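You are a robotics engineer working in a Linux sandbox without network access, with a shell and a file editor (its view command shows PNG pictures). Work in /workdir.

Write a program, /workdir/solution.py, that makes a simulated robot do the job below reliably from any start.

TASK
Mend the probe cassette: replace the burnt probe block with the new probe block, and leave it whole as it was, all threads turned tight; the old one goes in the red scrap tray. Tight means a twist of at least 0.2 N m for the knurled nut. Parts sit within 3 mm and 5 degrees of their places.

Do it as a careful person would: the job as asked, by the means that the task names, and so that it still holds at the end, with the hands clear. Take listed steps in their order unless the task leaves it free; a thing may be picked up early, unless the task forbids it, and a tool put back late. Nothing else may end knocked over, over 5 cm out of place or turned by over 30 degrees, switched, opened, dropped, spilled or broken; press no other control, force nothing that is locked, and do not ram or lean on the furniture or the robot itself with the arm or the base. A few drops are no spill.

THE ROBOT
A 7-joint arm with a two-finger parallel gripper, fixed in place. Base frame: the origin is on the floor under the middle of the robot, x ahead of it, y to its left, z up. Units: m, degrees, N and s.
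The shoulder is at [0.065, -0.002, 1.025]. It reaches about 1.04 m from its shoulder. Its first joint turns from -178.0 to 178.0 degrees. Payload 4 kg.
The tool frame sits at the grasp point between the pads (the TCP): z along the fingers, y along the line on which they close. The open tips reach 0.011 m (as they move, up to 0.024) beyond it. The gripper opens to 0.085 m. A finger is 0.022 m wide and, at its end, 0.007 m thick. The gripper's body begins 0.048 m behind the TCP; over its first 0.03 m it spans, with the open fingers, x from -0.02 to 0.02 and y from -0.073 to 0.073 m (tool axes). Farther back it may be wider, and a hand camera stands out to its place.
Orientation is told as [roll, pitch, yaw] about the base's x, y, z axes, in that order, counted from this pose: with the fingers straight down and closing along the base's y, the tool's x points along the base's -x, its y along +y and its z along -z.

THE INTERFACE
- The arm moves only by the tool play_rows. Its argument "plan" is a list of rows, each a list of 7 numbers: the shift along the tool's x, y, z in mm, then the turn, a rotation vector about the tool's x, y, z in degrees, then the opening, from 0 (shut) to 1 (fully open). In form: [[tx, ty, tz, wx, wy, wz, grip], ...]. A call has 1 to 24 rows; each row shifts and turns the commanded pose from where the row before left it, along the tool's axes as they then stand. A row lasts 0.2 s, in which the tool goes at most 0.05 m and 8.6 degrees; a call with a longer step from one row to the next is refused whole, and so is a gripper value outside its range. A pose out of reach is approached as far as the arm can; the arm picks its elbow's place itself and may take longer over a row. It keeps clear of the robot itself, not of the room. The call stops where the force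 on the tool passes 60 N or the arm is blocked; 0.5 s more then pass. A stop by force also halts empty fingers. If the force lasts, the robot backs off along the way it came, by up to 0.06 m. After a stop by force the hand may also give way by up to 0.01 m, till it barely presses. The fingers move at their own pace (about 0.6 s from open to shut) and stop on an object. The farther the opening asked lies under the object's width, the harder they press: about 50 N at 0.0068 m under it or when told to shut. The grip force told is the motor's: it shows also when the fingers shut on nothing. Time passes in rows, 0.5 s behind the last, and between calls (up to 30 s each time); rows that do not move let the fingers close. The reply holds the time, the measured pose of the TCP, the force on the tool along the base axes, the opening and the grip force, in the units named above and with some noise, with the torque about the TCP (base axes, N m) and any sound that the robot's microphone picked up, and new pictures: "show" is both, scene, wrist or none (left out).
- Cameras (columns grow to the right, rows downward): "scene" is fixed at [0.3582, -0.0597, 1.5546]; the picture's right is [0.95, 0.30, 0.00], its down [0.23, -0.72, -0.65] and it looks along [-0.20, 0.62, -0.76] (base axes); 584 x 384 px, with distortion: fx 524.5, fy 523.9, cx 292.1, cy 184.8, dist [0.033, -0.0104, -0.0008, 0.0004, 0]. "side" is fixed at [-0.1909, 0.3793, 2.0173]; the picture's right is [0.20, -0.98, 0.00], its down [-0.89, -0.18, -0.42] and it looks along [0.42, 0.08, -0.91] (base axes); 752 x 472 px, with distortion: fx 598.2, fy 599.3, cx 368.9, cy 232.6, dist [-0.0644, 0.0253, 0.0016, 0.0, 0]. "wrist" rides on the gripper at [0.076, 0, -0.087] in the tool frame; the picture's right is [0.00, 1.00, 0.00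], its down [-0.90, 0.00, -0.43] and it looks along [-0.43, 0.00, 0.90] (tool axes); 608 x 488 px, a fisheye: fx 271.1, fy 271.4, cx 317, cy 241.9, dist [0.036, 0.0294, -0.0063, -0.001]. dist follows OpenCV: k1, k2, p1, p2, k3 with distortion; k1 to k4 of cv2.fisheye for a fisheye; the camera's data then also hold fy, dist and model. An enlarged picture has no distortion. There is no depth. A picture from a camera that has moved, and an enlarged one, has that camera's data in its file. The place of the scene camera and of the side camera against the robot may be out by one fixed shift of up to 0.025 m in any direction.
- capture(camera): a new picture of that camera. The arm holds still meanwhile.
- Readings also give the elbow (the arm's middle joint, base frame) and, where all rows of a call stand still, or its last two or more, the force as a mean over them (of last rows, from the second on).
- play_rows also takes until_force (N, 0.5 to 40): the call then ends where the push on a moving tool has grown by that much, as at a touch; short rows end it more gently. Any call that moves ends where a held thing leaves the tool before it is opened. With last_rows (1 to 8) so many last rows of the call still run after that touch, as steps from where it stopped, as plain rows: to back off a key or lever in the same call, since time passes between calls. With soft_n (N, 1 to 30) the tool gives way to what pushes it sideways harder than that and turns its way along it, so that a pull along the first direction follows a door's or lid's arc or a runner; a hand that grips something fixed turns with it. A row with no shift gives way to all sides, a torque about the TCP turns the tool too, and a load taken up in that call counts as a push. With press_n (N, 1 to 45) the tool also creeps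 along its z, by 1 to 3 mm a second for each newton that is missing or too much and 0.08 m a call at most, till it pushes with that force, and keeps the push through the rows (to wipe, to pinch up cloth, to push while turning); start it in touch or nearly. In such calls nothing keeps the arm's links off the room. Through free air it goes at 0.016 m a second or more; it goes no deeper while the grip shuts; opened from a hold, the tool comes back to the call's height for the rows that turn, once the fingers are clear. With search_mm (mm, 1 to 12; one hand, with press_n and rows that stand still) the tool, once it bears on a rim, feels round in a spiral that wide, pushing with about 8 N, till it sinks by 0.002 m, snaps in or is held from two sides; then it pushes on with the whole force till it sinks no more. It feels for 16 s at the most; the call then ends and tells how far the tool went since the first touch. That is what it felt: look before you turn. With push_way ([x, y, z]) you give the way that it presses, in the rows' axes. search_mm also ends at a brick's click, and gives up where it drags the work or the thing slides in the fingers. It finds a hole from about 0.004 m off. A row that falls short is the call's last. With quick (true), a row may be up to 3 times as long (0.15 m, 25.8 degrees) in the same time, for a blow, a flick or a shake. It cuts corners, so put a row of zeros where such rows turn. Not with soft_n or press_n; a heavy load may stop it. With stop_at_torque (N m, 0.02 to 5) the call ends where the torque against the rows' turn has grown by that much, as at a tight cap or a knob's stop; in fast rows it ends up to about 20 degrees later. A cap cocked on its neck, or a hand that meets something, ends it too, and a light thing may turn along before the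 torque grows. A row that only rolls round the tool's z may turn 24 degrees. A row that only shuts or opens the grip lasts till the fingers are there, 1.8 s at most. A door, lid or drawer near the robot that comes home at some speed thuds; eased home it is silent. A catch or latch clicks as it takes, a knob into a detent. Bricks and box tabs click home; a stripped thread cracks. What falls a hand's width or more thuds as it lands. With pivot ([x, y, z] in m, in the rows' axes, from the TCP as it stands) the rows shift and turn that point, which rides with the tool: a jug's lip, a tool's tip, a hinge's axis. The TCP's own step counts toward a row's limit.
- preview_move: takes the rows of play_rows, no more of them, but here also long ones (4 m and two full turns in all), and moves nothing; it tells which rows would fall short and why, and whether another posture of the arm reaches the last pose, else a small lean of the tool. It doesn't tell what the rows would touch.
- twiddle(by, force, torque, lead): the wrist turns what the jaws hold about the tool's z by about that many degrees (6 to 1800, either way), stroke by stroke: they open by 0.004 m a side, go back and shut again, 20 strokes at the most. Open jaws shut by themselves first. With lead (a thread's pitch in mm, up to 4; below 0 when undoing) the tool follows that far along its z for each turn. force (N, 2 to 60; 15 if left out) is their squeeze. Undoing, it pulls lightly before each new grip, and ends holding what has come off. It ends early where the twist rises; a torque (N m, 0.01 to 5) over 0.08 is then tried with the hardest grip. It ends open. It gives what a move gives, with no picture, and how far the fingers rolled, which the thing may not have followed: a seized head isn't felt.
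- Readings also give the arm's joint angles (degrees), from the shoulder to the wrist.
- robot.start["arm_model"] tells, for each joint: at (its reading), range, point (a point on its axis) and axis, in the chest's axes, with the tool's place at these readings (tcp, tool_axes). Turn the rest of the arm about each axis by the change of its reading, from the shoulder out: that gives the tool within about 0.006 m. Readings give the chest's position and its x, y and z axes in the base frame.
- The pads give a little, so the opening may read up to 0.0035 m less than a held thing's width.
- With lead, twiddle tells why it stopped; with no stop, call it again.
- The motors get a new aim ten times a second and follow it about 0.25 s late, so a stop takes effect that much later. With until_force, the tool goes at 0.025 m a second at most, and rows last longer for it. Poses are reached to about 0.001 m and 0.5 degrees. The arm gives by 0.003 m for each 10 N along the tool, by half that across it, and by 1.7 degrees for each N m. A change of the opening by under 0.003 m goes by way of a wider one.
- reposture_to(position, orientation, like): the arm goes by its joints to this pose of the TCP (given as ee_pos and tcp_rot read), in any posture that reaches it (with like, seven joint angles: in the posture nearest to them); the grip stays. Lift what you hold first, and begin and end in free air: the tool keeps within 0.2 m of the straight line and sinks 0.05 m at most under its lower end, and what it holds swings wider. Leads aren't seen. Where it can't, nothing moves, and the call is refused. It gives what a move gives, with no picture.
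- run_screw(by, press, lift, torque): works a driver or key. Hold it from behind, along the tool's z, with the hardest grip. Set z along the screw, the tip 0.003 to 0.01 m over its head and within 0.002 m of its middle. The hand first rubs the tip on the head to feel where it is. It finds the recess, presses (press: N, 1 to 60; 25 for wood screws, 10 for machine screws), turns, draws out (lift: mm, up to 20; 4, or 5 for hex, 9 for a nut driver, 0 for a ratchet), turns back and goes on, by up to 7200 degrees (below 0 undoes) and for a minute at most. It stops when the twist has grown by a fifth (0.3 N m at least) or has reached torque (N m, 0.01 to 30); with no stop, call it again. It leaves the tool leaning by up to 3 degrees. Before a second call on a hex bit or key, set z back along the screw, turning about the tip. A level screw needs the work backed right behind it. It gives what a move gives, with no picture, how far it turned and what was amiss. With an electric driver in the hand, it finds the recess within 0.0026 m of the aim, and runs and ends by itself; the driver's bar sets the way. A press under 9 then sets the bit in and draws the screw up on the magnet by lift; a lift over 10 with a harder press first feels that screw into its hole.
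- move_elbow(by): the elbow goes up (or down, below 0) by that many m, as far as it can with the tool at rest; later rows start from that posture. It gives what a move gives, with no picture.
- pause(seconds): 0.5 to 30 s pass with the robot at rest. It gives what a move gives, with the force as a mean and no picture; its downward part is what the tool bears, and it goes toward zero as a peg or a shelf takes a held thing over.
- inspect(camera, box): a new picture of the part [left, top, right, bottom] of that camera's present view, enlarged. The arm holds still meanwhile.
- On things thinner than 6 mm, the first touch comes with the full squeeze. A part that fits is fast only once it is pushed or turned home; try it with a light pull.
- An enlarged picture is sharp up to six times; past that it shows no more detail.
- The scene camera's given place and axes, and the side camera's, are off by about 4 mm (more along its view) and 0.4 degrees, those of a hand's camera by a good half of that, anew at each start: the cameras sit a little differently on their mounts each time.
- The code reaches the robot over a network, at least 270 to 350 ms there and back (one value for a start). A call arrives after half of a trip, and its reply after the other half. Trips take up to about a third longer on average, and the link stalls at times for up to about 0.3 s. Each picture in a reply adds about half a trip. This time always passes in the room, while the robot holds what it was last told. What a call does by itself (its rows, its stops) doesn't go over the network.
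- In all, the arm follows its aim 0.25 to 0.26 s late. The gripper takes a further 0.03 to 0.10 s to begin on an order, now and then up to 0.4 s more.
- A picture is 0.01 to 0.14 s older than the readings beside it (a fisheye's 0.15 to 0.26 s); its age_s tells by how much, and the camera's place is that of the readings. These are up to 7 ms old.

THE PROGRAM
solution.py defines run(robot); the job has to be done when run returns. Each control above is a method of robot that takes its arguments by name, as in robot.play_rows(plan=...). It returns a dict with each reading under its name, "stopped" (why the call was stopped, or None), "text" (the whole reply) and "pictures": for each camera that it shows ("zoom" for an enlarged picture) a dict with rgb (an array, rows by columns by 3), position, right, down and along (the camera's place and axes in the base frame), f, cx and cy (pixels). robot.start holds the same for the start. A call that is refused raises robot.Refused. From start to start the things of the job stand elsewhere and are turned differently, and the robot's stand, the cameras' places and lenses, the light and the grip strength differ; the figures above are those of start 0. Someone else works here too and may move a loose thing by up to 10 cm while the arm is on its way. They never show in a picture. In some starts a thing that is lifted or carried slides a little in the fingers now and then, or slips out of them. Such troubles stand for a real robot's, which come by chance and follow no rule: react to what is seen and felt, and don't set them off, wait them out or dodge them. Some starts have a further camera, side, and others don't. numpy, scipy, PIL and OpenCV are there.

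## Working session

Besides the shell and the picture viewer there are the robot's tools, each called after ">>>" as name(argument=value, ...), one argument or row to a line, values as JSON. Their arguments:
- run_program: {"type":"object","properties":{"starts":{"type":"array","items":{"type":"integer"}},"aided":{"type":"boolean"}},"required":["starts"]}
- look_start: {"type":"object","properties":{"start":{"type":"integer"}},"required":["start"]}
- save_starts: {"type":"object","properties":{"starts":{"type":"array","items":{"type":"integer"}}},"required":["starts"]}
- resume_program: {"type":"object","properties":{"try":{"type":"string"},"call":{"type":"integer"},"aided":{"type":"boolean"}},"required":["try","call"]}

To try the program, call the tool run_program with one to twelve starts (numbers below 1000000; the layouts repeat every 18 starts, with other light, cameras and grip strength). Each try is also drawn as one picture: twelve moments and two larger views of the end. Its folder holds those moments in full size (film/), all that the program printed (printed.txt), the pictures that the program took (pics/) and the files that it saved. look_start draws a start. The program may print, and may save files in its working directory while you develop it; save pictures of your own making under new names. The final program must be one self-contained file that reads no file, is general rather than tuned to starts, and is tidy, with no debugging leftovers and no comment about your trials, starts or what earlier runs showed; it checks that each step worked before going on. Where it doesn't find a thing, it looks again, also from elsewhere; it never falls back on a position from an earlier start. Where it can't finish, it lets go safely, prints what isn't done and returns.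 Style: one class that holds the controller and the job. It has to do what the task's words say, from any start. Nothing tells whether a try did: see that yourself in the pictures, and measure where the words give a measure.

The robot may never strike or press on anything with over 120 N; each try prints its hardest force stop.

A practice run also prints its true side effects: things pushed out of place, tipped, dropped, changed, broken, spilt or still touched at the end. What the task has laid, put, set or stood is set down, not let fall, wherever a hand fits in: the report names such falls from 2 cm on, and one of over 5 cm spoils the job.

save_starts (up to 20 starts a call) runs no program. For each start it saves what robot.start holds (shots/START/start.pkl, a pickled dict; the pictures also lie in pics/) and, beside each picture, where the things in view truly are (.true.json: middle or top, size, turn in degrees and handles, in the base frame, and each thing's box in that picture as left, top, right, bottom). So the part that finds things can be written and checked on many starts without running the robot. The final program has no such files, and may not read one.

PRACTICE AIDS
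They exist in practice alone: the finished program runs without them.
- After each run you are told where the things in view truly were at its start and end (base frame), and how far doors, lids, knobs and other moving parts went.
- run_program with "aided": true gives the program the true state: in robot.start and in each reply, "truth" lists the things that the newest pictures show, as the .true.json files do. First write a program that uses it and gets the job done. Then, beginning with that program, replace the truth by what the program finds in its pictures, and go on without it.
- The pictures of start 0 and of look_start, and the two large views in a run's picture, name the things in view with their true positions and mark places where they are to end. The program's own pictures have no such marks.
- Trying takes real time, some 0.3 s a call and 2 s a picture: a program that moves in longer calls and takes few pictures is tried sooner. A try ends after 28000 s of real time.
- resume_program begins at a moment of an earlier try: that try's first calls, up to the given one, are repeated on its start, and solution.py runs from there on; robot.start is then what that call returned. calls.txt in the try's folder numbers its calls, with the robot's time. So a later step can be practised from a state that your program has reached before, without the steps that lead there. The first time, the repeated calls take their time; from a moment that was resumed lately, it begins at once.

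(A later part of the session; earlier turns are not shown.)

```bash
cd /workdir/dev && cat p1.py
```

```text
"""Mends the probe cassette: the burnt probe block goes to the scrap tray, the new one takes its place.

All things are found by laying the edges of simple models on the hand camera's pictures. Poses are
4 x 4 matrices in the base frame; lengths are in metres, save in the models, which are in mm.
"""
import functools
import itertools
from types import SimpleNamespace as Record

import cv2
import numpy as np
from scipy.optimize import least_squares
from scipy.spatial.transform import Rotation

MM = 0.001
UP = np.array([0.0, 0.0, 1.0])


# ---------------------------------------------------------------- poses

def pose(shift=(0, 0, 0), turn=(0, 0, 0)):
    """A pose from a shift and a rotation vector in degrees."""
    T = np.eye(4)
    T[:3, :3] = Rotation.from_rotvec(np.radians(turn)).as_matrix()
    T[:3, 3] = shift
    return T


def flat(place, yaw=0.0):
    """A level pose at this place, turned by yaw degrees."""
    return pose(place, (0, 0, yaw))


def raised(T, height):
    return pose(UP * height) @ T


def turned(T, centre, turn):
    """The pose after a turn about a point, both given in the base frame."""
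    return pose(centre, turn) @ pose(-centre) @ T


def inverse(T):
    out = np.eye(4)
    out[:3, :3] = T[:3, :3].T
    out[:3, 3] = -T[:3, :3].T @ T[:3, 3]
    return out


def apply(T, points):
    return np.asarray(points, float) @ T[:3, :3].T + T[:3, 3]


def turn_of(T):
    return np.degrees(Rotation.from_matrix(T[:3, :3]).as_rotvec())


def bearing(way):
    return float(np.degrees(np.arctan2(way[1], way[0])))


def tilt_of(T):
    return float(np.degrees(np.arccos(np.clip(T[2, 2], -1, 1))))


def wrap(angle, period=360.0):
    return (angle + period / 2) % period - period / 2


def apart(A, B):
    """The distance and the angle between two poses."""
    step = inverse(A) @ B
    return np.linalg.norm(step[:3, 3]), np.linalg.norm(turn_of(step))


def hand_pose(place, heading, lean=(0, 0, 0)):
    """The tool pointing down with this heading, then leant by a level rotation vector."""
    return pose(place, lean) @ flat((0, 0, 0), heading) @ np.diag([-1.0, 1.0, -1.0, 1.0])


def heading_and_lean(T):
    axis = np.cross(-UP, T[:3, 2])
    lean = axis / (np.linalg.norm(axis) + 1e-12) * (180 - tilt_of(T))
    return bearing(-(pose(turn=-lean) @ T)[:3, 0]), lean


# ---------------------------------------------------------------- models

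def rectangle(length, width, x=0.0, y=0.0):
    return np.array([[1, -1], [1, 1], [-1, 1], [-1, -1]]) * [length / 2, width / 2] + [x, y]


def polygon(diameter, sides, x=0.0, y=0.0):
    angles = (np.arange(sides) + 0.5) * 2 * np.pi / sides
    return np.stack([np.cos(angles), np.sin(angles)], 1) * diameter / 2 + [x, y]


def cut_square(side, cut):
    a, b = side / 2, side / 2 - cut
    return np.array([[a, -b], [a, b], [b, a], [-b, a], [-a, b], [-a, -b], [-b, -a], [b, -a]])


def walls(outline):
    along = np.roll(outline, -1, 0) - outline
    normals = np.stack([along[:, 1], -along[:, 0], 0 * along[:, 0]], 1)
    normals /= np.linalg.norm(normals, axis=1, keepdims=True)
    return normals, np.sum(normals[:, :2] * outline, 1)


def prism(outline, low, high, holes=(), sharp=True):
    """An upright convex prism with through holes, in mm. Only sharp ones are matched to pictures."""
    outline, holes, low, high = outline * MM, [hole * MM for hole in holes], low * MM, high * MM
    normals, offsets = walls(outline)
    lines = []
    for loop in [outline] + holes:
        for a, b in zip(loop, np.roll(loop, -1, 0)):
            lines += [([*a, z], [*b, z]) for z in (low, high)]
            if len(loop) == 4:
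                lines.append(([*a, low], [*a, high]))
    return Record(planes=(np.vstack([normals, UP, -UP]), np.r_[offsets, high, -low]), sharp=sharp,
                  holes=[walls(hole) for hole in holes], lines=np.array(lines), top=high,
                  corners=np.array([[*p, z] for p in outline for z in (low, high)]))


def along_edges(prisms, spacing):
    """Evenly spread points on the prisms' edges, and the edges' directions there."""
    points, tangents = [], []
    for a, b in np.concatenate([p.lines for p in prisms]):
        length = np.linalg.norm(b - a)
        count = max(1, int(length / spacing))
        points.append(a + np.outer((np.arange(count) + 0.5) / count, b - a))
        tangents.append(np.tile((b - a) / length, (count, 1)))
    return np.vstack(points), np.vstack(tangents)


def model(*prisms, spacing=1.5):
    """A rigid body made of prisms."""
    corners = np.vstack([p.corners for p in prisms])
    centre = (corners.min(0) + corners.max(0)) / 2
    points, tangents = along_edges([p for p in prisms if p.sharp], spacing * MM)
    return Record(prisms=prisms, points=points, tangents=tangents, corners=corners, centre=centre,
                  radius=np.linalg.norm(corners - centre, axis=1).max(),
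                  frame=np.vstack([corners, along_edges(prisms, 5 * MM)[0]]))


def span(planes, starts, ways):
    """The stretch of each segment (as shares of it) that lies inside a convex body."""
    normals, offsets = planes
    rate = normals @ ways.T
    rate[np.abs(rate) < 1e-12] = 1e-12
    share = (offsets[:, None] - normals @ starts.T) / rate
    return (np.where(rate < 0, share, 0).max(0).clip(0, 1),
            np.where(rate > 0, share, 1).min(0).clip(0, 1))


def hidden(points, eye, body):
    """Which points the body hides from the eye, all in the body's frame."""
    ways = eye - points
    length = np.linalg.norm(ways, axis=1)
    out = np.zeros(len(points), bool)
    for part in body.prisms:
        enter, leave = span(part.planes, points, ways)
        through = leave - enter
        for hole in part.holes if through.max(initial=0) > 0 else ():
            a, b = span(hole, points, ways)
            through = through - (np.minimum(b, leave) - np.maximum(a, enter)).clip(0)
        out |= through * length > 0.2 * MM
    return out


def gap_to(points, body):
    """About how far the nearest of the points lies outside the body; below zero inside."""
    gap = np.inf
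    for part in body.prisms:
        outside = (part.planes[0] @ points.T - part.planes[1][:, None]).max(0)
        for normals, offsets in part.holes:
            outside = np.maximum(outside, (offsets[:, None] - normals @ points.T).min(0))
        gap = min(gap, outside.min())
    return gap


def gap_between(a, A, b, B):
    relative = inverse(B) @ A
    return min(gap_to(apply(relative, a.frame), b), gap_to(apply(inverse(relative), b.frame), a))


def heights(body, T):
    return apply(T, body.corners)[:, 2]


# The cassette's frame lies on the bench under its middle, x along its length.
STUDS, POCKETS = (-74, 74), (-36, 0, 36)
BLOCK_SEAT, RETAINER_SEAT, GUIDE_SEAT, NUT_SEAT = 14, 38, 46, 50
POCKET_RIM, THREAD_START, STUD_TIP, PITCH = 21, 56, 64, 1.0
TRAY_FLOOR, TRAY_RIM, TRAY_INSIDE = 4, 25, 108


def plate_prism(width, low, high, window):
    holes = [rectangle(*window, x) for x in POCKETS] + [polygon(8, 12, x) for x in STUDS]
    return prism(rectangle(176, width), low, high, holes)


def guide_prisms(z=0):
    rails = [prism(rectangle(90, 4.5, 0, y), z + 4, z + 14) for y in (-23.75, 23.75)]
    return [plate_prism(52, z, z + 4, (8.6, 21))] + rails


def nut_prisms(x=0, z=0):
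    bore = [polygon(6.7, 12, x)]
    return [prism(polygon(26, 12, x), z + 7, z + 18, bore), prism(polygon(14, 12, x), z, z + 7, bore)]


SLAB = prism(rectangle(197, 79), 0, BLOCK_SEAT)
BASE = model(SLAB, *[prism(rectangle(22, 30, x), 0, 12, sharp=False) for x in (-109.5, 109.5)],
             *[prism(rectangle(29, 41, x), BLOCK_SEAT, POCKET_RIM, [rectangle(21.6, 33.4, x)])
               for x in POCKETS],
             *[prism(polygon(13, 12, x), BLOCK_SEAT, RETAINER_SEAT) for x in STUDS],
             *[prism(polygon(6, 8, x), RETAINER_SEAT, STUD_TIP, sharp=False) for x in STUDS])
BLOCK = model(prism(rectangle(20, 32), 0, 24), prism(rectangle(12, 24), 24, 30),
              prism(rectangle(9, 21), 30, 32), prism(rectangle(5, 17), 32, 43, sharp=False), spacing=0.8)
RETAINER = model(plate_prism(44, 0, 8, (14, 26)))
GUIDE = model(*guide_prisms())
NUT = model(*nut_prisms(), spacing=0.6)
TRAY = model(prism(cut_square(119.5, 5), 0, TRAY_RIM - 0.5, [cut_square(112, 3)]),
             prism(rectangle(113, 113), 0, TRAY_FLOOR, sharp=False), spacing=3)
NUTS_ON = [p for x in STUDS for p in nut_prisms(x, NUT_SEAT)]
LID = model(guide_prisms(GUIDE_SEAT)[0], *NUTS_ON)
WHOLE = model(SLAB, plate_prism(44, RETAINER_SEAT, GUIDE_SEAT, (14, 26)), *guide_prisms(GUIDE_SEAT),
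              *NUTS_ON)

# The hand, in the tool's frame.
STROKE = 0.085
CAMERA_MOUNT = pose((0.0757, 0, -0.0873), (-19.98, -19.98, 88.41))
WRIST = model(prism(polygon(84, 8), -150, -78), prism(polygon(100, 8), -310, -150),
              prism(rectangle(70, 64, 70), -140, -70))


def tip_reach(opening):
    """How far the finger tips stand beyond the TCP."""
    return float(np.interp(opening, [0.025, 0.038, 0.051, 0.068, 0.085],
                           [0.0239, 0.0227, 0.0208, 0.0167, 0.011]))


@functools.lru_cache(maxsize=None)
def fingers_at(half, tip):
    def both(length, inner, outer, low, high):
        return [prism(rectangle(length, outer - inner, 0, side * (inner + outer) / 2), low, high)
                for side in (-1, 1)]

    knuckle = max(62, half + 31)
    return model(*both(22, half, half + 7.5, tip - 38, tip), *both(16, half, half + 15, tip - 38, tip - 9),
                 *both(28, half, half + 27, tip - 55, tip - 31), *both(40, min(half, 14), knuckle, -78, tip - 55),
                 prism(rectangle(40, 60), -78, -48), spacing=4)


def fingers(opening):
    return fingers_at(round(opening / MM) / 2, round(tip_reach(opening) / MM, 1))


# ---------------------------------------------------------------- pictures

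def view_of(picture):
    """A picture with its camera's pose and lens."""
    T = np.eye(4)
    axes = np.stack([picture["right"], picture["down"], picture["along"]], 1)
    T[:3, :3] = Rotation.from_matrix(axes).as_matrix()
    T[:3, 3] = picture["position"]
    f, dist = picture["f"], picture.get("dist")
    K = np.array([[f, 0, picture["cx"]], [0, picture.get("fy", f), picture["cy"]], [0, 0, 1]])
    return Record(rgb=cv2.GaussianBlur(np.asarray(picture["rgb"], np.float32), (0, 0), 0.7), T=T, K=K,
                  dist=None if dist is None else np.array(dist, float),
                  fisheye=picture.get("model") == "fisheye")


def project(view, points):
    """The pixels that show these points of the base frame."""
    x, y, z = apply(inverse(view.T), points).reshape(-1, 3).T
    k = view.dist
    if view.fisheye:
        r = np.hypot(x, y) + 1e-12
        t = np.arctan2(r, z)
        scale = t * np.polyval([k[3], k[2], k[1], k[0], 1], t * t) / r
    else:
        scale = 1 / np.maximum(z, MM)
        if k is not None:
            scale *= np.polyval([k[4], k[1], k[0], 1], np.minimum((x * x + y * y) * scale ** 2, 1))
    return np.stack([x * scale, y * scale], 1) * np.diag(view.K)[:2] + view.K[:2, 2]


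def on_level(view, pixels, height):
    """Where the rays of these pixels meet a level plane."""
    undistort = cv2.fisheye.undistortPoints if view.fisheye else cv2.undistortPoints
    plane = undistort(np.asarray(pixels, float).reshape(-1, 1, 2), view.K, view.dist).reshape(-1, 2)
    ways = np.c_[plane, np.ones(len(plane))] @ view.T[:3, :3].T
    return view.T[:3, 3] + ways * ((height - view.T[2, 3]) / np.minimum(ways[:, 2:], -1e-3))


def in_picture(view, pixels, margin=0):
    size = np.array(view.rgb.shape[1::-1])
    return np.all((pixels >= margin) & (pixels <= size - 1 - margin), -1)


def sample(image, pixels):
    pixels = pixels.astype(np.float32)
    return cv2.remap(image.astype(np.float32), pixels[..., 0], pixels[..., 1], cv2.INTER_LINEAR,
                     borderMode=cv2.BORDER_REPLICATE)


def cover(view, bodies):
    """The pixels behind which these posed bodies stand."""
    mask = np.zeros(view.rgb.shape[:2], np.uint8)
    for body, T in bodies:
        for part in body.prisms:
            pixels = project(view, apply(T, np.vstack([part.corners, part.lines.mean(1)])))
            cv2.fillConvexPoly(mask, cv2.convexHull(pixels.clip(-5000, 5000).astype(np.int32)), 1)
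    return mask > 0


def tints(view):
    """Each pixel's redness and warmth (red over green, and over blue, as logarithms)."""
    logs = np.log(view.rgb + 6)
    return np.dstack([logs[..., 0] - logs[..., 1], logs[..., 0] - logs[..., 2]])


def bench_tint(view):
    """The tint of the blue bench top, which stands for the camera's colour cast."""
    lit = tints(view)[view.rgb[..., 1] > 50]
    return np.median(lit[lit[:, 1] <= np.percentile(lit[:, 1], 12)], 0)


def colours(view, cast):
    """Masks of the colours that tell the things apart."""
    redness, warmth = np.moveaxis(tints(view) - cast, 2, 0)
    green = view.rgb[..., 1]
    blue = (np.abs(warmth) < 0.17) & (np.abs(redness) < 0.14) & (green > 45)
    light = green / np.percentile(green[blue] if blue.mean() > 0.1 else green, 70)
    warm = (redness > 0.15) & (redness < 0.7)
    return {"bench": blue & (light > 0.5), "dark": (light < 0.55) & (warmth < 0.55) & (redness < 0.4),
            "pale": (warmth > 0.2) & (warmth < 0.7) & (light > 0.35), "red": redness > 0.7,
            "brown": warm & (warmth > 0.6) & (warmth < 1.15), "gold": warm & (warmth > 1.05)}


def blobs(mask, least):
    outlines = cv2.findContours(mask.astype(np.uint8), cv2.RETR_EXTERNAL, cv2.CHAIN_APPROX_SIMPLE)[0]
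    return [outline.reshape(-1, 2) for outline in outlines if cv2.contourArea(outline) >= least]


def cassette_sightings(view, cast):
    """Poses of the cassette that explain a brown patch's outline, each with its misfit."""
    masks, ways, found = colours(view, cast), polygon(2, 24), []
    mask = cv2.morphologyEx(np.uint8(masks["brown"] | masks["gold"]), cv2.MORPH_CLOSE, np.ones((3, 3)))
    eye = view.T[:3, 3]
    for outline in blobs(mask, 200):
        ground = on_level(view, outline, eye[2] - 1) - eye
        middle, size, angle = cv2.minAreaRect(ground[:, :2].astype(np.float32))
        if not 2 < max(size) / (min(size) + 1e-6) < 5:
            continue
        place = eye + np.array([*middle, -1]) * 2 * LID.radius / max(size) - LID.centre
        extent = (outline @ ways.T).max(0) + 0.5
        fit = least_squares(
            lambda x: (project(view, apply(flat(x[:3], x[3]), LID.corners)) @ ways.T).max(0) - extent,
            [*place, angle + 90 * (size[1] > size[0])], x_scale=[0.01, 0.01, 0.01, 1], max_nfev=30)
        misfit = np.sqrt(np.mean(fit.fun ** 2)) / np.ptp(outline, axis=0).max()
        found.append((misfit, flat(fit.x[:3], fit.x[3])))
    return found


def visible_edges(view, body, T, others, stride=1):
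    """The body's edge points that are in sight, their pixels, and the directions across the edges."""
    points, tangents = body.points[::stride], body.tangents[::stride]
    at = project(view, apply(T, points))
    along = project(view, apply(T, points + tangents * 0.2 * MM)) - at
    length = np.linalg.norm(along, axis=1)
    keep = in_picture(view, at, 3) & (length > 0.25 * np.median(length))
    for other, place in [(body, T), *others]:
        back = inverse(place)
        keep[keep] = ~hidden(apply(back @ T, points[keep]), apply(back, view.T[:3, 3]), other)
    return points[keep], at[keep], along[keep, ::-1] / length[keep, None] * [1, -1]


def slide_to_edges(view, body, guesses, others, reach, cell=6):
    """Slides each guessed pose sideways, by up to reach, to where its edges suit the picture best.
    Returns the poses, best first."""
    small = cv2.resize(view.rgb, None, fx=1 / cell, fy=1 / cell, interpolation=cv2.INTER_AREA)
    slope = cv2.Sobel(small, -1, 1, 0) / 4 + 1j * cv2.Sobel(small, -1, 0, 1) / 4
    grain = (slope ** 2).sum(2) / (np.linalg.norm(small, axis=2) + 40) ** 2
    grain /= np.abs(grain) + 0.07 ** 2
    distance = np.linalg.norm(apply(guesses[0], body.centre) - view.T[:3, 3])
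    steps = int(reach / distance * view.K[0, 0] / cell) + 1
    side = 2 * steps + 1
    grain = np.pad(grain.astype(np.complex64), steps + 1)
    windows = np.lib.stride_tricks.sliding_window_view(grain, (side, side))
    ranked = []
    for T in guesses:
        _, at, across = visible_edges(view, body, T, others, stride=3)
        if len(at) < 10:
            continue
        column, row = ((at + 0.5) / cell + 1).astype(int).T
        phase = ((across[:, 0] - 1j * across[:, 1]) ** 2).astype(np.complex64)
        score = np.tensordot(phase, windows[row, column], 1).real / (len(at) + 20)
        shift = (np.array(np.unravel_index(score.argmax(), score.shape))[::-1] - steps) * cell
        centre = apply(T, body.centre)
        there = on_level(view, project(view, centre) + shift, centre[2])[0]
        ranked.append((score.max(), pose(there - centre) @ T))
    return [T for _, T in sorted(ranked, key=lambda entry: -entry[0])]


def edge_peaks(view, at, across, reach):
    """Offsets along each line across an edge, and the picture's contrast where it peaks there."""
    steps = np.arange(-reach - 1, reach + 1.01, 0.5)
    line = at[:, None] + across[:, None] * steps[:, None]
    colour = sum(sample(view.rgb, line + across[:, None, ::-1] * [s, -s]) for s in (-1.5, 0, 1.5)) / 3
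    contrast = np.linalg.norm(colour[:, 4:] - colour[:, :-4], axis=2)
    contrast /= np.linalg.norm(colour[:, 2:-2], axis=2) + 40
    left, middle, right = contrast[:, :-2], contrast[:, 1:-1], contrast[:, 2:]
    peak = (middle >= left) & (middle > right)
    between = 0.25 * (right - left) / np.maximum(2 * middle - left - right, 1e-6)
    return steps[3:-3] + between * peak, middle * peak


def fit_edges(view, body, T, others, spread, axes=np.eye(4), widths=(6, 4, 2.5, 1.5, 1, 1)):
    """Moves the body till its edges lie on the picture's. spread tells how far it may shift (mm)
    and turn (degrees) in the given axes. Returns the pose and the share of its edges borne out."""
    spread = np.array(spread, float) * [MM, MM, MM, 1, 1, 1]
    frame = axes.copy()
    frame[:3, 3] = apply(T, body.centre)
    start = inverse(frame) @ T

    def posed(x):
        return frame @ pose(x[:3] * spread[:3], x[3:] * spread[3:]) @ start

    x, support = np.zeros(6), 0.0
    for width in widths:
        points, at, across = visible_edges(view, body, posed(x), others)
        if len(points) < 20:
            return T, 0.0
        slope = np.stack([np.sum((project(view, apply(posed(x + step), points)) - at) * across, 1)
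                          for step in np.eye(6) / 100], 1) * 100
        where, contrast = edge_peaks(view, at, across, int(2.5 * width + 2))
        strength = contrast ** 2 / (contrast ** 2 + 0.06 ** 2)
        move = np.zeros(6)
        for _ in range(8):
            pull = strength * np.exp(-0.5 * ((where - (slope @ move)[:, None]) / width) ** 2)
            total = pull.sum(1)
            aim = (pull * where).sum(1) / (total + 1e-9)
            weight = total / (total + 0.3) / (4 * width ** 2)
            move = np.linalg.solve(slope.T @ (slope * weight[:, None]) + np.eye(6),
                                   slope.T @ (weight * aim) - x)
        x = x + move
        near = np.abs(where - (slope @ move)[:, None]) < 1.6
        support = float(np.mean((near & (contrast > 0.03)).any(1)))
    return posed(x), support


def colour_share(view, mask, body, T, others):
    """The share of the body's visible outline that is filled by the mask."""
    nearer = [(b, B) for b, B in others if heights(b, B).min() > heights(body, T).min() + MM]
    area = cover(view, [(body, T)]) & ~cover(view, nearer)
    return float(mask[area].mean()) if area.any() else 0.0


def crown_light(view, T):
    """How bright a probe block's top is against its shoulder. A burnt block's top is black."""
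    crown = list(itertools.product((-3.5, 0, 3.5), (-9, -6, -2, 2, 6, 9), [32]))
    shoulder = [(x, y, 24) for x in (-8, 0, 8) for y in (-14, -7, 0, 7, 14) if abs(x) == 8 or abs(y) == 14]
    light = [np.median(sample(view.rgb.max(2), project(view, apply(T, np.array(points) * MM))[None]))
             for points in (crown, shoulder)]
    return light[0] / (light[1] + 1)
```

```bash
cd /workdir/dev && sed -n 1,480p p2.py
```

```text
# ---------------------------------------------------------------- the things of the job

SEAT, SCRAP, ASIDE = "in its place", "in the scrap tray", "aside"
UPRIGHT, ON_SIDE, ON_END, INVERTED = RESTS = [
    pose(turn=turn) for turn in ((0, 0, 0), (0, -90, 0), (90, 0, 0), (180, 0, 0))]
FREE, FLAT, HELD = (3, 3, 3, 6, 6, 4), (3, 3, 0.01, 0.01, 0.01, 4), (3, 1, 3, 1, 6, 1)


def grips_of(sides, height, bites, leans):
    """Ways to hold a part: across each (bearing, width) of sides, the tips a bite past that height."""
    return [Record(width=width * MM, cost=rank * 0.6 + abs(lean) / 200,
                   tool=hand_pose((0, 0, height * MM), heading) @ pose(turn=(0, lean, 0))
                   @ pose((0, 0, bite * MM - tip_reach(width * MM))))
            for (heading, width), (rank, bite), lean in itertools.product(sides, enumerate(bites), leans)]


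def thing(name, body, colour, period=180, seat=(0, 0), clear=0, grips=()):
    """A thing of the job. period is its symmetry in degrees; seat is its x and z in the cassette, and
    clear the height from which it is free of it. at is its pose while known and at rest."""
    return Record(name=name, body=body, colour=colour, period=period, grips=grips, at=None, last=None,
                  seat=pose((seat[0] * MM, 0, seat[1] * MM)), rise=(clear - seat[1] + 4) * MM)


def block_at(name, x):
    sides = [(0, 32), (180, 32), (90, 20), (-90, 20)]
    return thing(name, BLOCK, "pale", 180, (x, BLOCK_SEAT), POCKET_RIM,
                 grips_of(sides, 17, (7, 4, 1), range(-180, 180, 10)))


def nut_at(x):
    sides = [(heading, 25.1) for heading in range(0, 360, 30)]
    return thing("knurled nut", NUT, "gold", 30, (x, THREAD_START), STUD_TIP,
                 grips_of(sides, 12.5, (8, 4, 1), range(-180, 180, 10)))


def plate_at(name, body, colour, width, z, bite):
    return thing(name, body, colour, 180, (0, z), STUD_TIP,
                 grips_of([(0, width), (180, width)], 4, (bite, bite - 2), (0, -10, 10)))


def rest_of(T):
    """The resting attitude that is nearest to this pose."""
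    return max(RESTS, key=lambda rest: rest[2, :3] @ T[2, :3])


def resting(body, attitude, centre, level):
    """The body in this attitude, standing on the level, with its centre over the given point."""
    T = pose(centre - apply(attitude, body.centre)) @ attitude
    return raised(T, level - heights(body, T).min())


def twins(part, T):
    """The poses in which the part looks the same."""
    return [T @ flat((0, 0, 0), yaw) for yaw in range(0, 360, part.period)]


class Mender:
    """The controller and the job."""

    CELL, CELLS = 4 * MM, 300
    SWING = 240
    NUT_WIDTH, NUT_OPEN = 25.1 * MM, 36 * MM
    TIGHT, LEAST_TIGHT = 0.36, 0.25

    def __init__(self, robot):
        self.robot, self.held, self.hold = robot, None, None
        self.note(robot.start)
        self.order = STROKE
        arm = robot.start["arm_model"]
        joints, tcp = np.array(arm["point"]), np.array(arm["tcp"])
        self.shoulder = robot.start["chest position"] + joints[1] @ np.array(robot.start["chest axes"])
        self.arm_length = np.linalg.norm(joints[3] - joints[1]) + np.linalg.norm(joints[5] - joints[3])
        self.hand_length = np.linalg.norm(tcp - joints[5])
        self.lens = view_of(robot.start["pictures"]["wrist"])
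        self.mount, self.cast = inverse(self.tool) @ self.lens.T, bench_tint(self.lens)
        self.bench = self.ground = self.clutter = self.corner = None

        self.base = thing("cassette", BASE, "pale")
        self.tray = thing("scrap tray", TRAY, "red", 90)
        self.new = block_at("new probe block", 0)
        self.blocks = [block_at("old probe block", x) for x in POCKETS]
        self.retainer = plate_at("retainer plate", RETAINER, "dark", 44, RETAINER_SEAT, 2.5)
        self.guide = plate_at("guide plate", GUIDE, "brown", 52, GUIDE_SEAT, 2.2)
        self.nuts = [nut_at(x) for x in STUDS]
        self.things = [self.base, self.tray, self.new, *self.blocks, self.retainer, self.guide, *self.nuts]
        self.burnt = None

    # ------------------------------------------------------------ the job

    def work(self):
        first, second = self.nuts
        steps = [("find the cassette, the new block and the tray", self.survey),
                 ("take the first nut off", lambda: self.bring(first, ASIDE)),
                 ("take the second nut off", lambda: self.bring(second, ASIDE)),
                 ("take the guide plate off", lambda: self.bring(self.guide, ASIDE)),
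                 ("take the retainer plate off", lambda: self.bring(self.retainer, ASIDE)),
                 ("tell the burnt block", self.examine_cassette),
                 ("put the burnt block in the tray", lambda: self.bring(self.burnt, SCRAP)),
                 ("seat the new block", lambda: self.bring(self.new, SEAT)),
                 ("put the retainer plate back", lambda: self.bring(self.retainer, SEAT)),
                 ("put the guide plate back", lambda: self.bring(self.guide, SEAT)),
                 ("tighten the first nut", lambda: self.fasten(first)),
                 ("tighten the second nut", lambda: self.fasten(second)),
                 ("check the whole", self.final_check)]
        try:
            while steps:
                steps[0][1]()
                print("done:", steps.pop(0)[0])
        except (RuntimeError, self.robot.Refused) as trouble:
            print(f"Stopped: {trouble}. Not done: {'; '.join(name for name, _ in steps)}.")
        try:
            self.stand_clear()
        except (RuntimeError, self.robot.Refused) as trouble:
            print(f"The hand could not be cleared: {trouble}.")

    def survey(self):
        self.find_cassette()
        self.calibrate()
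        for part in (*self.blocks, self.retainer, self.guide, *self.nuts):
            part.at = part.last = self.base.at @ part.seat
        for nut in self.nuts:
            nut.at = raised(nut.at, (NUT_SEAT - THREAD_START) * MM)
        self.corner = self.base.at[:3, 3] - np.array([1, 1, 0]) * self.CELL * self.CELLS / 2
        self.ground = np.zeros((self.CELLS, self.CELLS), np.int8)
        self.seek(self.tray)
        self.seek(self.new)

    def examine_cassette(self):
        """Measures the opened cassette again and tells which of its blocks is burnt."""
        along = min(twins(self.base, self.base.at), key=lambda T: abs(self.twist(hand_pose(T[:3, 3], bearing(T[:, 0])))))
        centre = apply(self.base.at, BASE.centre)
        for turn in (0, 90, -90):
            self.go(self.viewpoint(centre, 0.12, bearing(along[:, 0]) + turn))
            view = self.look(centre, 0.115)
            found, support = fit_edges(view, BASE, self.base.at, self.in_sight(self.base), FLAT)
            lights = [crown_light(view, found @ block.seat) for block in self.blocks]
            if support > 0.6 and min(lights) < 0.6 * np.median(lights):
                self.base.at = found
                for block in self.blocks:
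                    block.at = block.last = found @ block.seat
                self.burnt = self.blocks[int(np.argmin(lights))]
                self.burnt.name, self.new.seat = "burnt probe block", self.burnt.seat
                return
        raise RuntimeError("no block of the cassette looks burnt")

    def fasten(self, nut):
        for _ in range(4):
            self.bring(nut, SEAT)
            tight = self.screw_down(nut)
            if self.measure(nut) and tight and abs(self.on_stud(nut) - NUT_SEAT) < 2:
                return
        raise RuntimeError("a nut does not turn tight")

    def final_check(self):
        self.go(self.viewpoint(apply(self.base.at, WHOLE.centre), 0.16, self.home(self.base.at) + 45))
        if not all(self.measure(part) and self.lies(part, SEAT) for part in (self.guide, *self.nuts)):
            raise RuntimeError("the cassette does not look whole")
        self.seek(self.tray)
        self.measure(self.burnt)
        self.bring(self.burnt, SCRAP)

    def stand_clear(self):
        """Sets down whatever is held and lifts the open hand away."""
        if self.held:
            self.lower(self.tool[2, 3] - self.bench, 4 * MM)
            self.held = None
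            self.set_fingers(self.opening + 0.012)
        if self.bench is not None:
            self.move(raised(self.over(self.tool), 0.02))
        self.set_fingers(STROKE)

    # ------------------------------------------------------------ moving

    def note(self, reply):
        """Takes in a reply's readings, and notices when the held part has gone."""
        self.reading, self.opening, self.settled = reply, reply["gripper_width"], False
        self.tool = np.eye(4)
        self.tool[:3, :3] = Rotation.from_euler("xyz", reply["tcp_rot"], degrees=True).as_matrix() * [-1, 1, -1]
        self.tool[:3, 3] = reply["ee_pos"]
        if self.held and self.opening < self.order + 3 * MM:
            print(f"the {self.held.name} slipped out of the fingers")
            self.held.last, self.held = self.tool @ self.hold, None

    def play(self, steps, rest=0, **options):
        """Plays steps (a shift in mm and a turn each), then still rows. Tells whether all of them ran."""
        grip = float(np.clip(self.order / STROKE, 0, 1))
        plan = [[*map(float, step), grip] for step in [*steps, *np.zeros((rest, 6))]]
        for first in range(0, len(plan), 24):
            self.note(self.robot.play_rows(plan=plan[first:first + 24], **options))
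            if self.reading["stopped"]:
                return False
        return True

    def set_fingers(self, opening):
        self.order = opening
        self.play([], rest=1)

    def home(self, T):
        """The heading at which the last joint stands in the middle of its range."""
        return bearing(self.shoulder - T[:3, 3])

    def twist(self, T):
        """About what the last joint reads with the tool at this pose."""
        return wrap(heading_and_lean(T)[0] - self.home(T))

    def stretch(self, T):
        """How far the wrist would be from the shoulder, less the arm's length."""
        return np.linalg.norm(T[:3, 3] - T[:3, 2] * self.hand_length - self.shoulder) - self.arm_length

    def reaches(self, T):
        return -0.42 < self.stretch(T) < -0.006 and abs(self.twist(T)) < 155

    def move(self, *goals, rest=0, **options):
        """Moves along straight lines from the measured pose, turning the way that the last joint allows."""
        here, steps = self.tool, []
        joint = self.reading["joint angles"][-1]
        twist = joint + wrap(self.twist(here) - joint)
        for goal in goals:
            (heading, lean), end_lean = heading_and_lean(here), heading_and_lean(goal)[1]
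            turn = self.twist(goal) - twist + wrap(self.home(goal) - self.home(here))
            start, way = here[:3, 3], goal[:3, 3] - here[:3, 3]
            count = int(max(np.linalg.norm(way) / 0.035, (abs(turn) + np.linalg.norm(end_lean - lean)) / 8)) + 1
            for share in np.arange(1, count + 1) / count:
                there = hand_pose(start + way * share, heading + turn * share, lean + (end_lean - lean) * share)
                step, here = inverse(here) @ there, there
                steps.append([*step[:3, 3] / MM, *turn_of(step)])
            twist = self.twist(goal)
        return self.play(steps, rest, **options)

    def shift(self, way, step=0.035, **options):
        count = int(np.linalg.norm(way) / step) + 1
        return self.play([[*way @ self.tool[:3, :3] / MM / count, 0, 0, 0]] * count, **options)

    def lower(self, depth, step, force=4):
        """Goes straight down by depth, or till something is touched."""
        return depth < MM / 2 or self.shift(-UP * depth, step, until_force=force)

    def align(self, goal, within=0.35 * MM):
        """Brings the tool to a nearby pose as exactly as the arm allows."""
        distance, angle = apart(self.tool, goal)
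        if distance > 3 * MM or angle > 0.6:
            self.move(goal, rest=1)
        for _ in range(4):
            error = goal[:3, 3] - self.tool[:3, 3]
            if np.linalg.norm(error) < within:
                break
            self.shift(0.7 * error)

    def hand_bodies(self, T, opening):
        load = [(self.held.body, T @ self.hold)] if self.held else []
        return [(fingers(opening), T), *load]

    def over(self, T, load=()):
        """The tool pose, lifted so that the hand and its load pass over all that is on the bench."""
        if self.bench is None:
            return T
        top = max([self.bench + STUD_TIP * MM] + [heights(*body).max() for body in self.standing()])
        bodies = [*self.hand_bodies(T, self.NUT_WIDTH), (WRIST, T), *load]
        return raised(T, max(0, top + 0.01 - min(heights(*body).min() for body in bodies)))

    def travel(self, goal):
        """Goes up, across and down to a pose. Tells whether the hand got there with its load."""
        load = self.held
        path = [self.over(self.tool), self.over(goal), goal]
        distance, angle = apart(self.tool, goal)
        if distance > 3 * MM or angle > 1:
            self.move(*[T for T, before in zip(path, [self.tool] + path) if max(apart(T, before)) > 1e-4], rest=2)
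        return self.held is load and apart(self.tool, goal)[0] < 0.01

    def go(self, goal):
        """Travels with the fingers wide open, in another posture of the arm if need be."""
        if not self.held and self.order != STROKE:
            self.move(self.over(self.tool))
            self.order = STROKE
        if self.travel(goal):
            return
        self.shift(UP * 0.03)
        rotation = Rotation.from_matrix(goal[:3, :3] * [-1, 1, -1]).as_euler("xyz", degrees=True)
        self.note(self.robot.reposture_to(position=raised(goal, 0.03)[:3, 3].tolist(), orientation=rotation.tolist()))
        if not self.travel(goal):
            raise RuntimeError("the arm does not get to its goal")

    def viewpoint(self, target, depth, heading, lean=0, aside=0.0):
        """A tool pose from which the hand camera sees the target past the fingers, depth beyond the
        TCP. The hand leans outward as far as the arm's reach needs it."""
        ahead = self.mount[0, 3] - (depth - self.mount[2, 3]) * np.tan(np.radians(10))
        T = hand_pose(target, heading) @ pose(turn=(0, lean, 0)) @ pose((-ahead, -aside, -depth))
        axis = np.cross(target - self.shoulder, UP)
        for _ in range(12):
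            if self.stretch(T) < -0.02:
                break
            T = turned(T, target, 4 * axis / np.linalg.norm(axis))
        return T

    # ------------------------------------------------------------ seeing

    def picture(self, call, **arguments):
        if not self.settled:
            self.play([], rest=3)
            self.settled = True
        view = view_of(*call(camera="wrist", **arguments)["pictures"].values())
        view.tool, view.T = self.tool, self.tool @ self.mount
        return view

    def capture(self):
        return self.picture(self.robot.capture)

    def look(self, centre, half):
        """An enlarged picture of all within half of the centre."""
        self.lens.T = self.tool @ self.mount
        size = np.array(self.lens.rgb.shape[1::-1])
        reach = np.clip(np.arctan2(half, np.linalg.norm(centre - self.lens.T[:3, 3])) * self.lens.K[0, 0], 30, 200)
        middle = project(self.lens, centre)[0].clip(reach + 1, size - reach - 2)
        return self.picture(self.robot.inspect, box=[int(v) for v in (*middle - reach, *middle + reach)])

    def standing(self, but=None):
        return [(part.body, part.at) for part in self.things if part.at is not None and part is not but]

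    def in_sight(self, but=None):
        """All bodies that may hide something."""
        hand = self.hand_bodies(self.tool, self.opening)
        return self.standing(but) + (hand[:1] if but is self.held else hand)

    def lookouts(self):
        """Sets of pictures in which to search for the cassette: those of the start, then new ones."""
        yield [view_of(picture) for picture in self.robot.start["pictures"].values()]
        height, facing = self.robot.start["ee_pos"][2], self.home(self.tool) + 180
        for turn in (0, -40, 40, -80, 80, -120, 120):
            place = apply(flat([*self.shoulder[:2], height], facing + turn), (0.45, 0, 0))
            if self.travel(hand_pose(place, facing + turn + 180)):
                yield [self.capture(), view_of(self.robot.capture(camera="scene")["pictures"]["scene"])]

    def sightings(self, views):
        found = [entry for view in views for entry in cassette_sightings(view, bench_tint(view))]
        return [T for misfit, T in sorted(found, key=lambda entry: entry[0])
                if misfit < 0.04 and np.linalg.norm(T[:3, 3] - self.shoulder) < self.arm_length + 0.25]

    def see_whole(self, guess, reach):
        """The closed cassette's pose as the hand camera shows it, and that picture."""
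        centre, others = apply(guess, WHOLE.centre), self.in_sight()
        view = self.look(centre, 0.115)
        guesses = [turned(raised(guess, up), centre, (0, 0, yaw)) for yaw in (-3, 0, 3) for up in (-0.008, 0, 0.008)]
        fits = [fit_edges(view, WHOLE, T, others, FREE) for T in slide_to_edges(view, WHOLE, guesses, others, reach)[:4]]
        found, support = max(fits, key=lambda fit: fit[1], default=(None, 0))
        return (found if support > 0.6 else None), view

    def find_cassette(self):
        for views in self.lookouts():
            for guess in self.sightings(views)[:2]:
                centre = apply(guess, LID.centre)
                if not self.travel(self.viewpoint(centre, max(0.23, self.tool[2, 3] - centre[2]), self.home(guess))):
                    continue
                view = self.capture()
                self.cast = bench_tint(view)
                for closer in self.sightings([view])[:2]:
                    found = self.see_whole(closer, 0.02)[0]
                    if found is not None:
                        self.base.at = flat(found[:3, 3], bearing(found[:, 0]))
                        return
        raise RuntimeError("the cassette is not to be seen")

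    def calibrate(self):
        """Sees the cassette from several sides, and so finds both its pose and the camera's on the hand."""
        start, self.base.at = self.base.at, None
        centre, home, seen = apply(start, LID.centre), self.home(start), []
        for turn, depth, lean, aside in ((-90, 0.11, 20, 0.03), (-90, 0.12, -20, -0.03), (0, 0.11, 0, 0),
                                         (90, 0.17, 0, 0.04), (90, 0.11, 20, -0.03), (90, 0.12, -20, 0)):
            self.go(self.viewpoint(centre, depth, home + turn, lean, aside))
            found, view = self.see_whole(start, 0.03)
            if found is not None:
                seen.append((view.tool, apply(inverse(view.T) @ found, WHOLE.corners)))
        if len(seen) < 4:
            raise RuntimeError("the cassette cannot be measured")

        def unknowns(x):
            return self.mount @ pose(x[:3] * MM, x[3:6]), start @ flat(x[6:9] * MM, x[9])

        def misfit(x):
            mount, cassette = unknowns(x)
            pairs = [(apply(inverse(tool @ mount) @ cassette, WHOLE.corners), points) for tool, points in seen]
            angles = [(a[:, :2] / a[:, 2:] - b[:, :2] / b[:, 2:]).ravel() for a, b in pairs]
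            return np.r_[np.concatenate(angles) / 0.002, x[:3] / 3, x[3:6] / 0.5]

        self.mount, self.base.at = unknowns(least_squares(misfit, np.zeros(10), loss="soft_l1").x)
        self.bench = self.base.at[2, 3]

    def recognise(self, view, part, guesses, reach, spread=FREE, axes=np.eye(4), tries=4):
        """The part's pose in the picture, found from these guesses; None if it is not there."""
        others, mask = self.in_sight(part), colours(view, self.cast)[part.colour]
        best, least = None, 0.62
        for guess in slide_to_edges(view, part.body, guesses, others, reach)[:tries]:
            found, support = fit_edges(view, part.body, guess, others, spread, axes)
            if support > least:
                support *= min(1, colour_share(view, mask, part.body, found, others) / 0.5)
            if support > least:
                best, least = found, support
        return best

    def keep(self, view, part, found):
        """Notes where a part was seen; if it stands on the bench or in its seat, exactly level there."""
        if abs(found[2, 2]) < 0.7:
            found = max(twins(part, found), key=lambda T: T[2, :2].max())
        elif part.last is not None:
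            found = min(twins(part, found), key=lambda T: apart(T, part.last)[1])
        attitude = rest_of(found)
        lean = turn_of(found @ inverse(attitude))
        attitude = flat((0, 0, 0), bearing((found @ inverse(attitude))[:, 0])) @ attitude
        low = heights(part.body, found).min()
        if apart(pose(found[:3, 3]) @ attitude, found)[1] < 4 and abs(low - self.bench) < 2.5 * MM:
            level = resting(part.body, attitude, apply(found, part.body.centre), self.bench)
            found = fit_edges(view, part.body, level, self.in_sight(part), FLAT, widths=(4, 2.5, 1.5, 1))[0]
        part.at = part.last = found

    def measure(self, part):
        """Looks at a part where it is believed to be. If it is not there, its place is unknown."""
        if part.at is None:
            return False
        centre, radius = apply(part.at, part.body.centre), part.body.radius
        view = self.look(centre, 1.2 * radius + 0.015)
        guesses = [turned(part.at, centre, (0, 0, yaw)) for yaw in np.arange(-15, 16, 3)]
        found = self.recognise(view, part, guesses, 0.5 * radius + 0.004)
        part.at = None
        if found is not None:
            self.keep(view, part, found)
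        return found is not None

    def stations(self, part):
        """Viewpoints for a search: over where the part was last, then round about the cassette."""
        offsets = [(0, 0), (-0.2, 0), (0.2, 0), (0, 0), (-0.35, 0), (0.35, 0)]
        targets = [apply(self.base.at, (x, y, 0)) for x, y in offsets]
        if part.last is not None:
            targets[:0] = [np.array([*part.last[:2, 3], self.bench])] * 2
        for target, turn in zip(targets, itertools.cycle((0, 90, -90))):
            yield self.viewpoint(target, 0.24, self.home(flat(target)) + turn)

    def leads(self, view, part):
        """Places where a patch of the part's colour and size shows, nearest to its last place first."""
        alike = [(other.body, other.at) for other in self.things if other.at is not None and other.colour == part.colour]
        known = cv2.dilate(np.uint8(cover(view, alike + self.hand_bodies(self.tool, self.opening))), np.ones((5, 5)))
        mask = cv2.morphologyEx(np.uint8(colours(view, self.cast)[part.colour] & (known == 0)), cv2.MORPH_OPEN, np.ones((3, 3)))
        footprint, places = np.prod(np.ptp(part.body.corners, axis=0)[:2]), []
        for outline in blobs(mask, 20):
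            points = on_level(view, outline, self.bench + part.body.centre[2])
            middle = np.array([*cv2.minAreaRect(points[:, :2].astype(np.float32))[0], points[0, 2]])
            if (0.2 < cv2.contourArea(points[:, :2].astype(np.float32)) / footprint < 4
                    and self.clutter[self.cell_of(middle)] < part.body.radius + 0.015
                    and np.linalg.norm(middle - self.base.at[:3, 3]) < 0.55):
                places.append(middle)
        near = (self.base.at if part.last is None else part.last)[:3, 3]
        return sorted(places, key=lambda place: np.linalg.norm(place - near))[:3]

    def identify(self, part, place, reach, attitudes):
        """Looks closely at a place for the part, lying in any of these attitudes at any yaw."""
        body = part.body
        view = self.look(place, 1.1 * body.radius + reach)
        levels = [self.bench]
        if np.linalg.norm(place - self.base.at[:3, 3]) < BASE.radius + 0.03:
            levels += [self.bench + z * MM for z in (BLOCK_SEAT, 32, NUT_SEAT)]
        guesses = []
        for attitude, level in itertools.product(attitudes, levels):
            height = apply(resting(body, attitude, place, level), body.centre)[2]
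            centre = on_level(view, project(view, place), height)[0]
            period = part.period if abs(attitude[2, 2]) > 0.99 else 360
            guesses += [resting(body, flat((0, 0, 0), yaw) @ attitude, centre, level)
                        for yaw in np.arange(0, period, 3 if body.radius > 0.05 else 7.5)]
        found = self.recognise(view, part, guesses, reach, tries=12)
        if found is None or (part is self.new and found[2, 2] > 0.9 and crown_light(view, found) < 0.4):
            return False
        self.keep(view, part, found)
        return True

    def seek(self, part):
        """Finds a part whose place is unknown, from one viewpoint after another."""
        part.at = None
        attitudes = RESTS if part.body.radius < 0.05 else [UPRIGHT]
        for station in self.stations(part):
            if self.held:
                if not self.travel(station):
```

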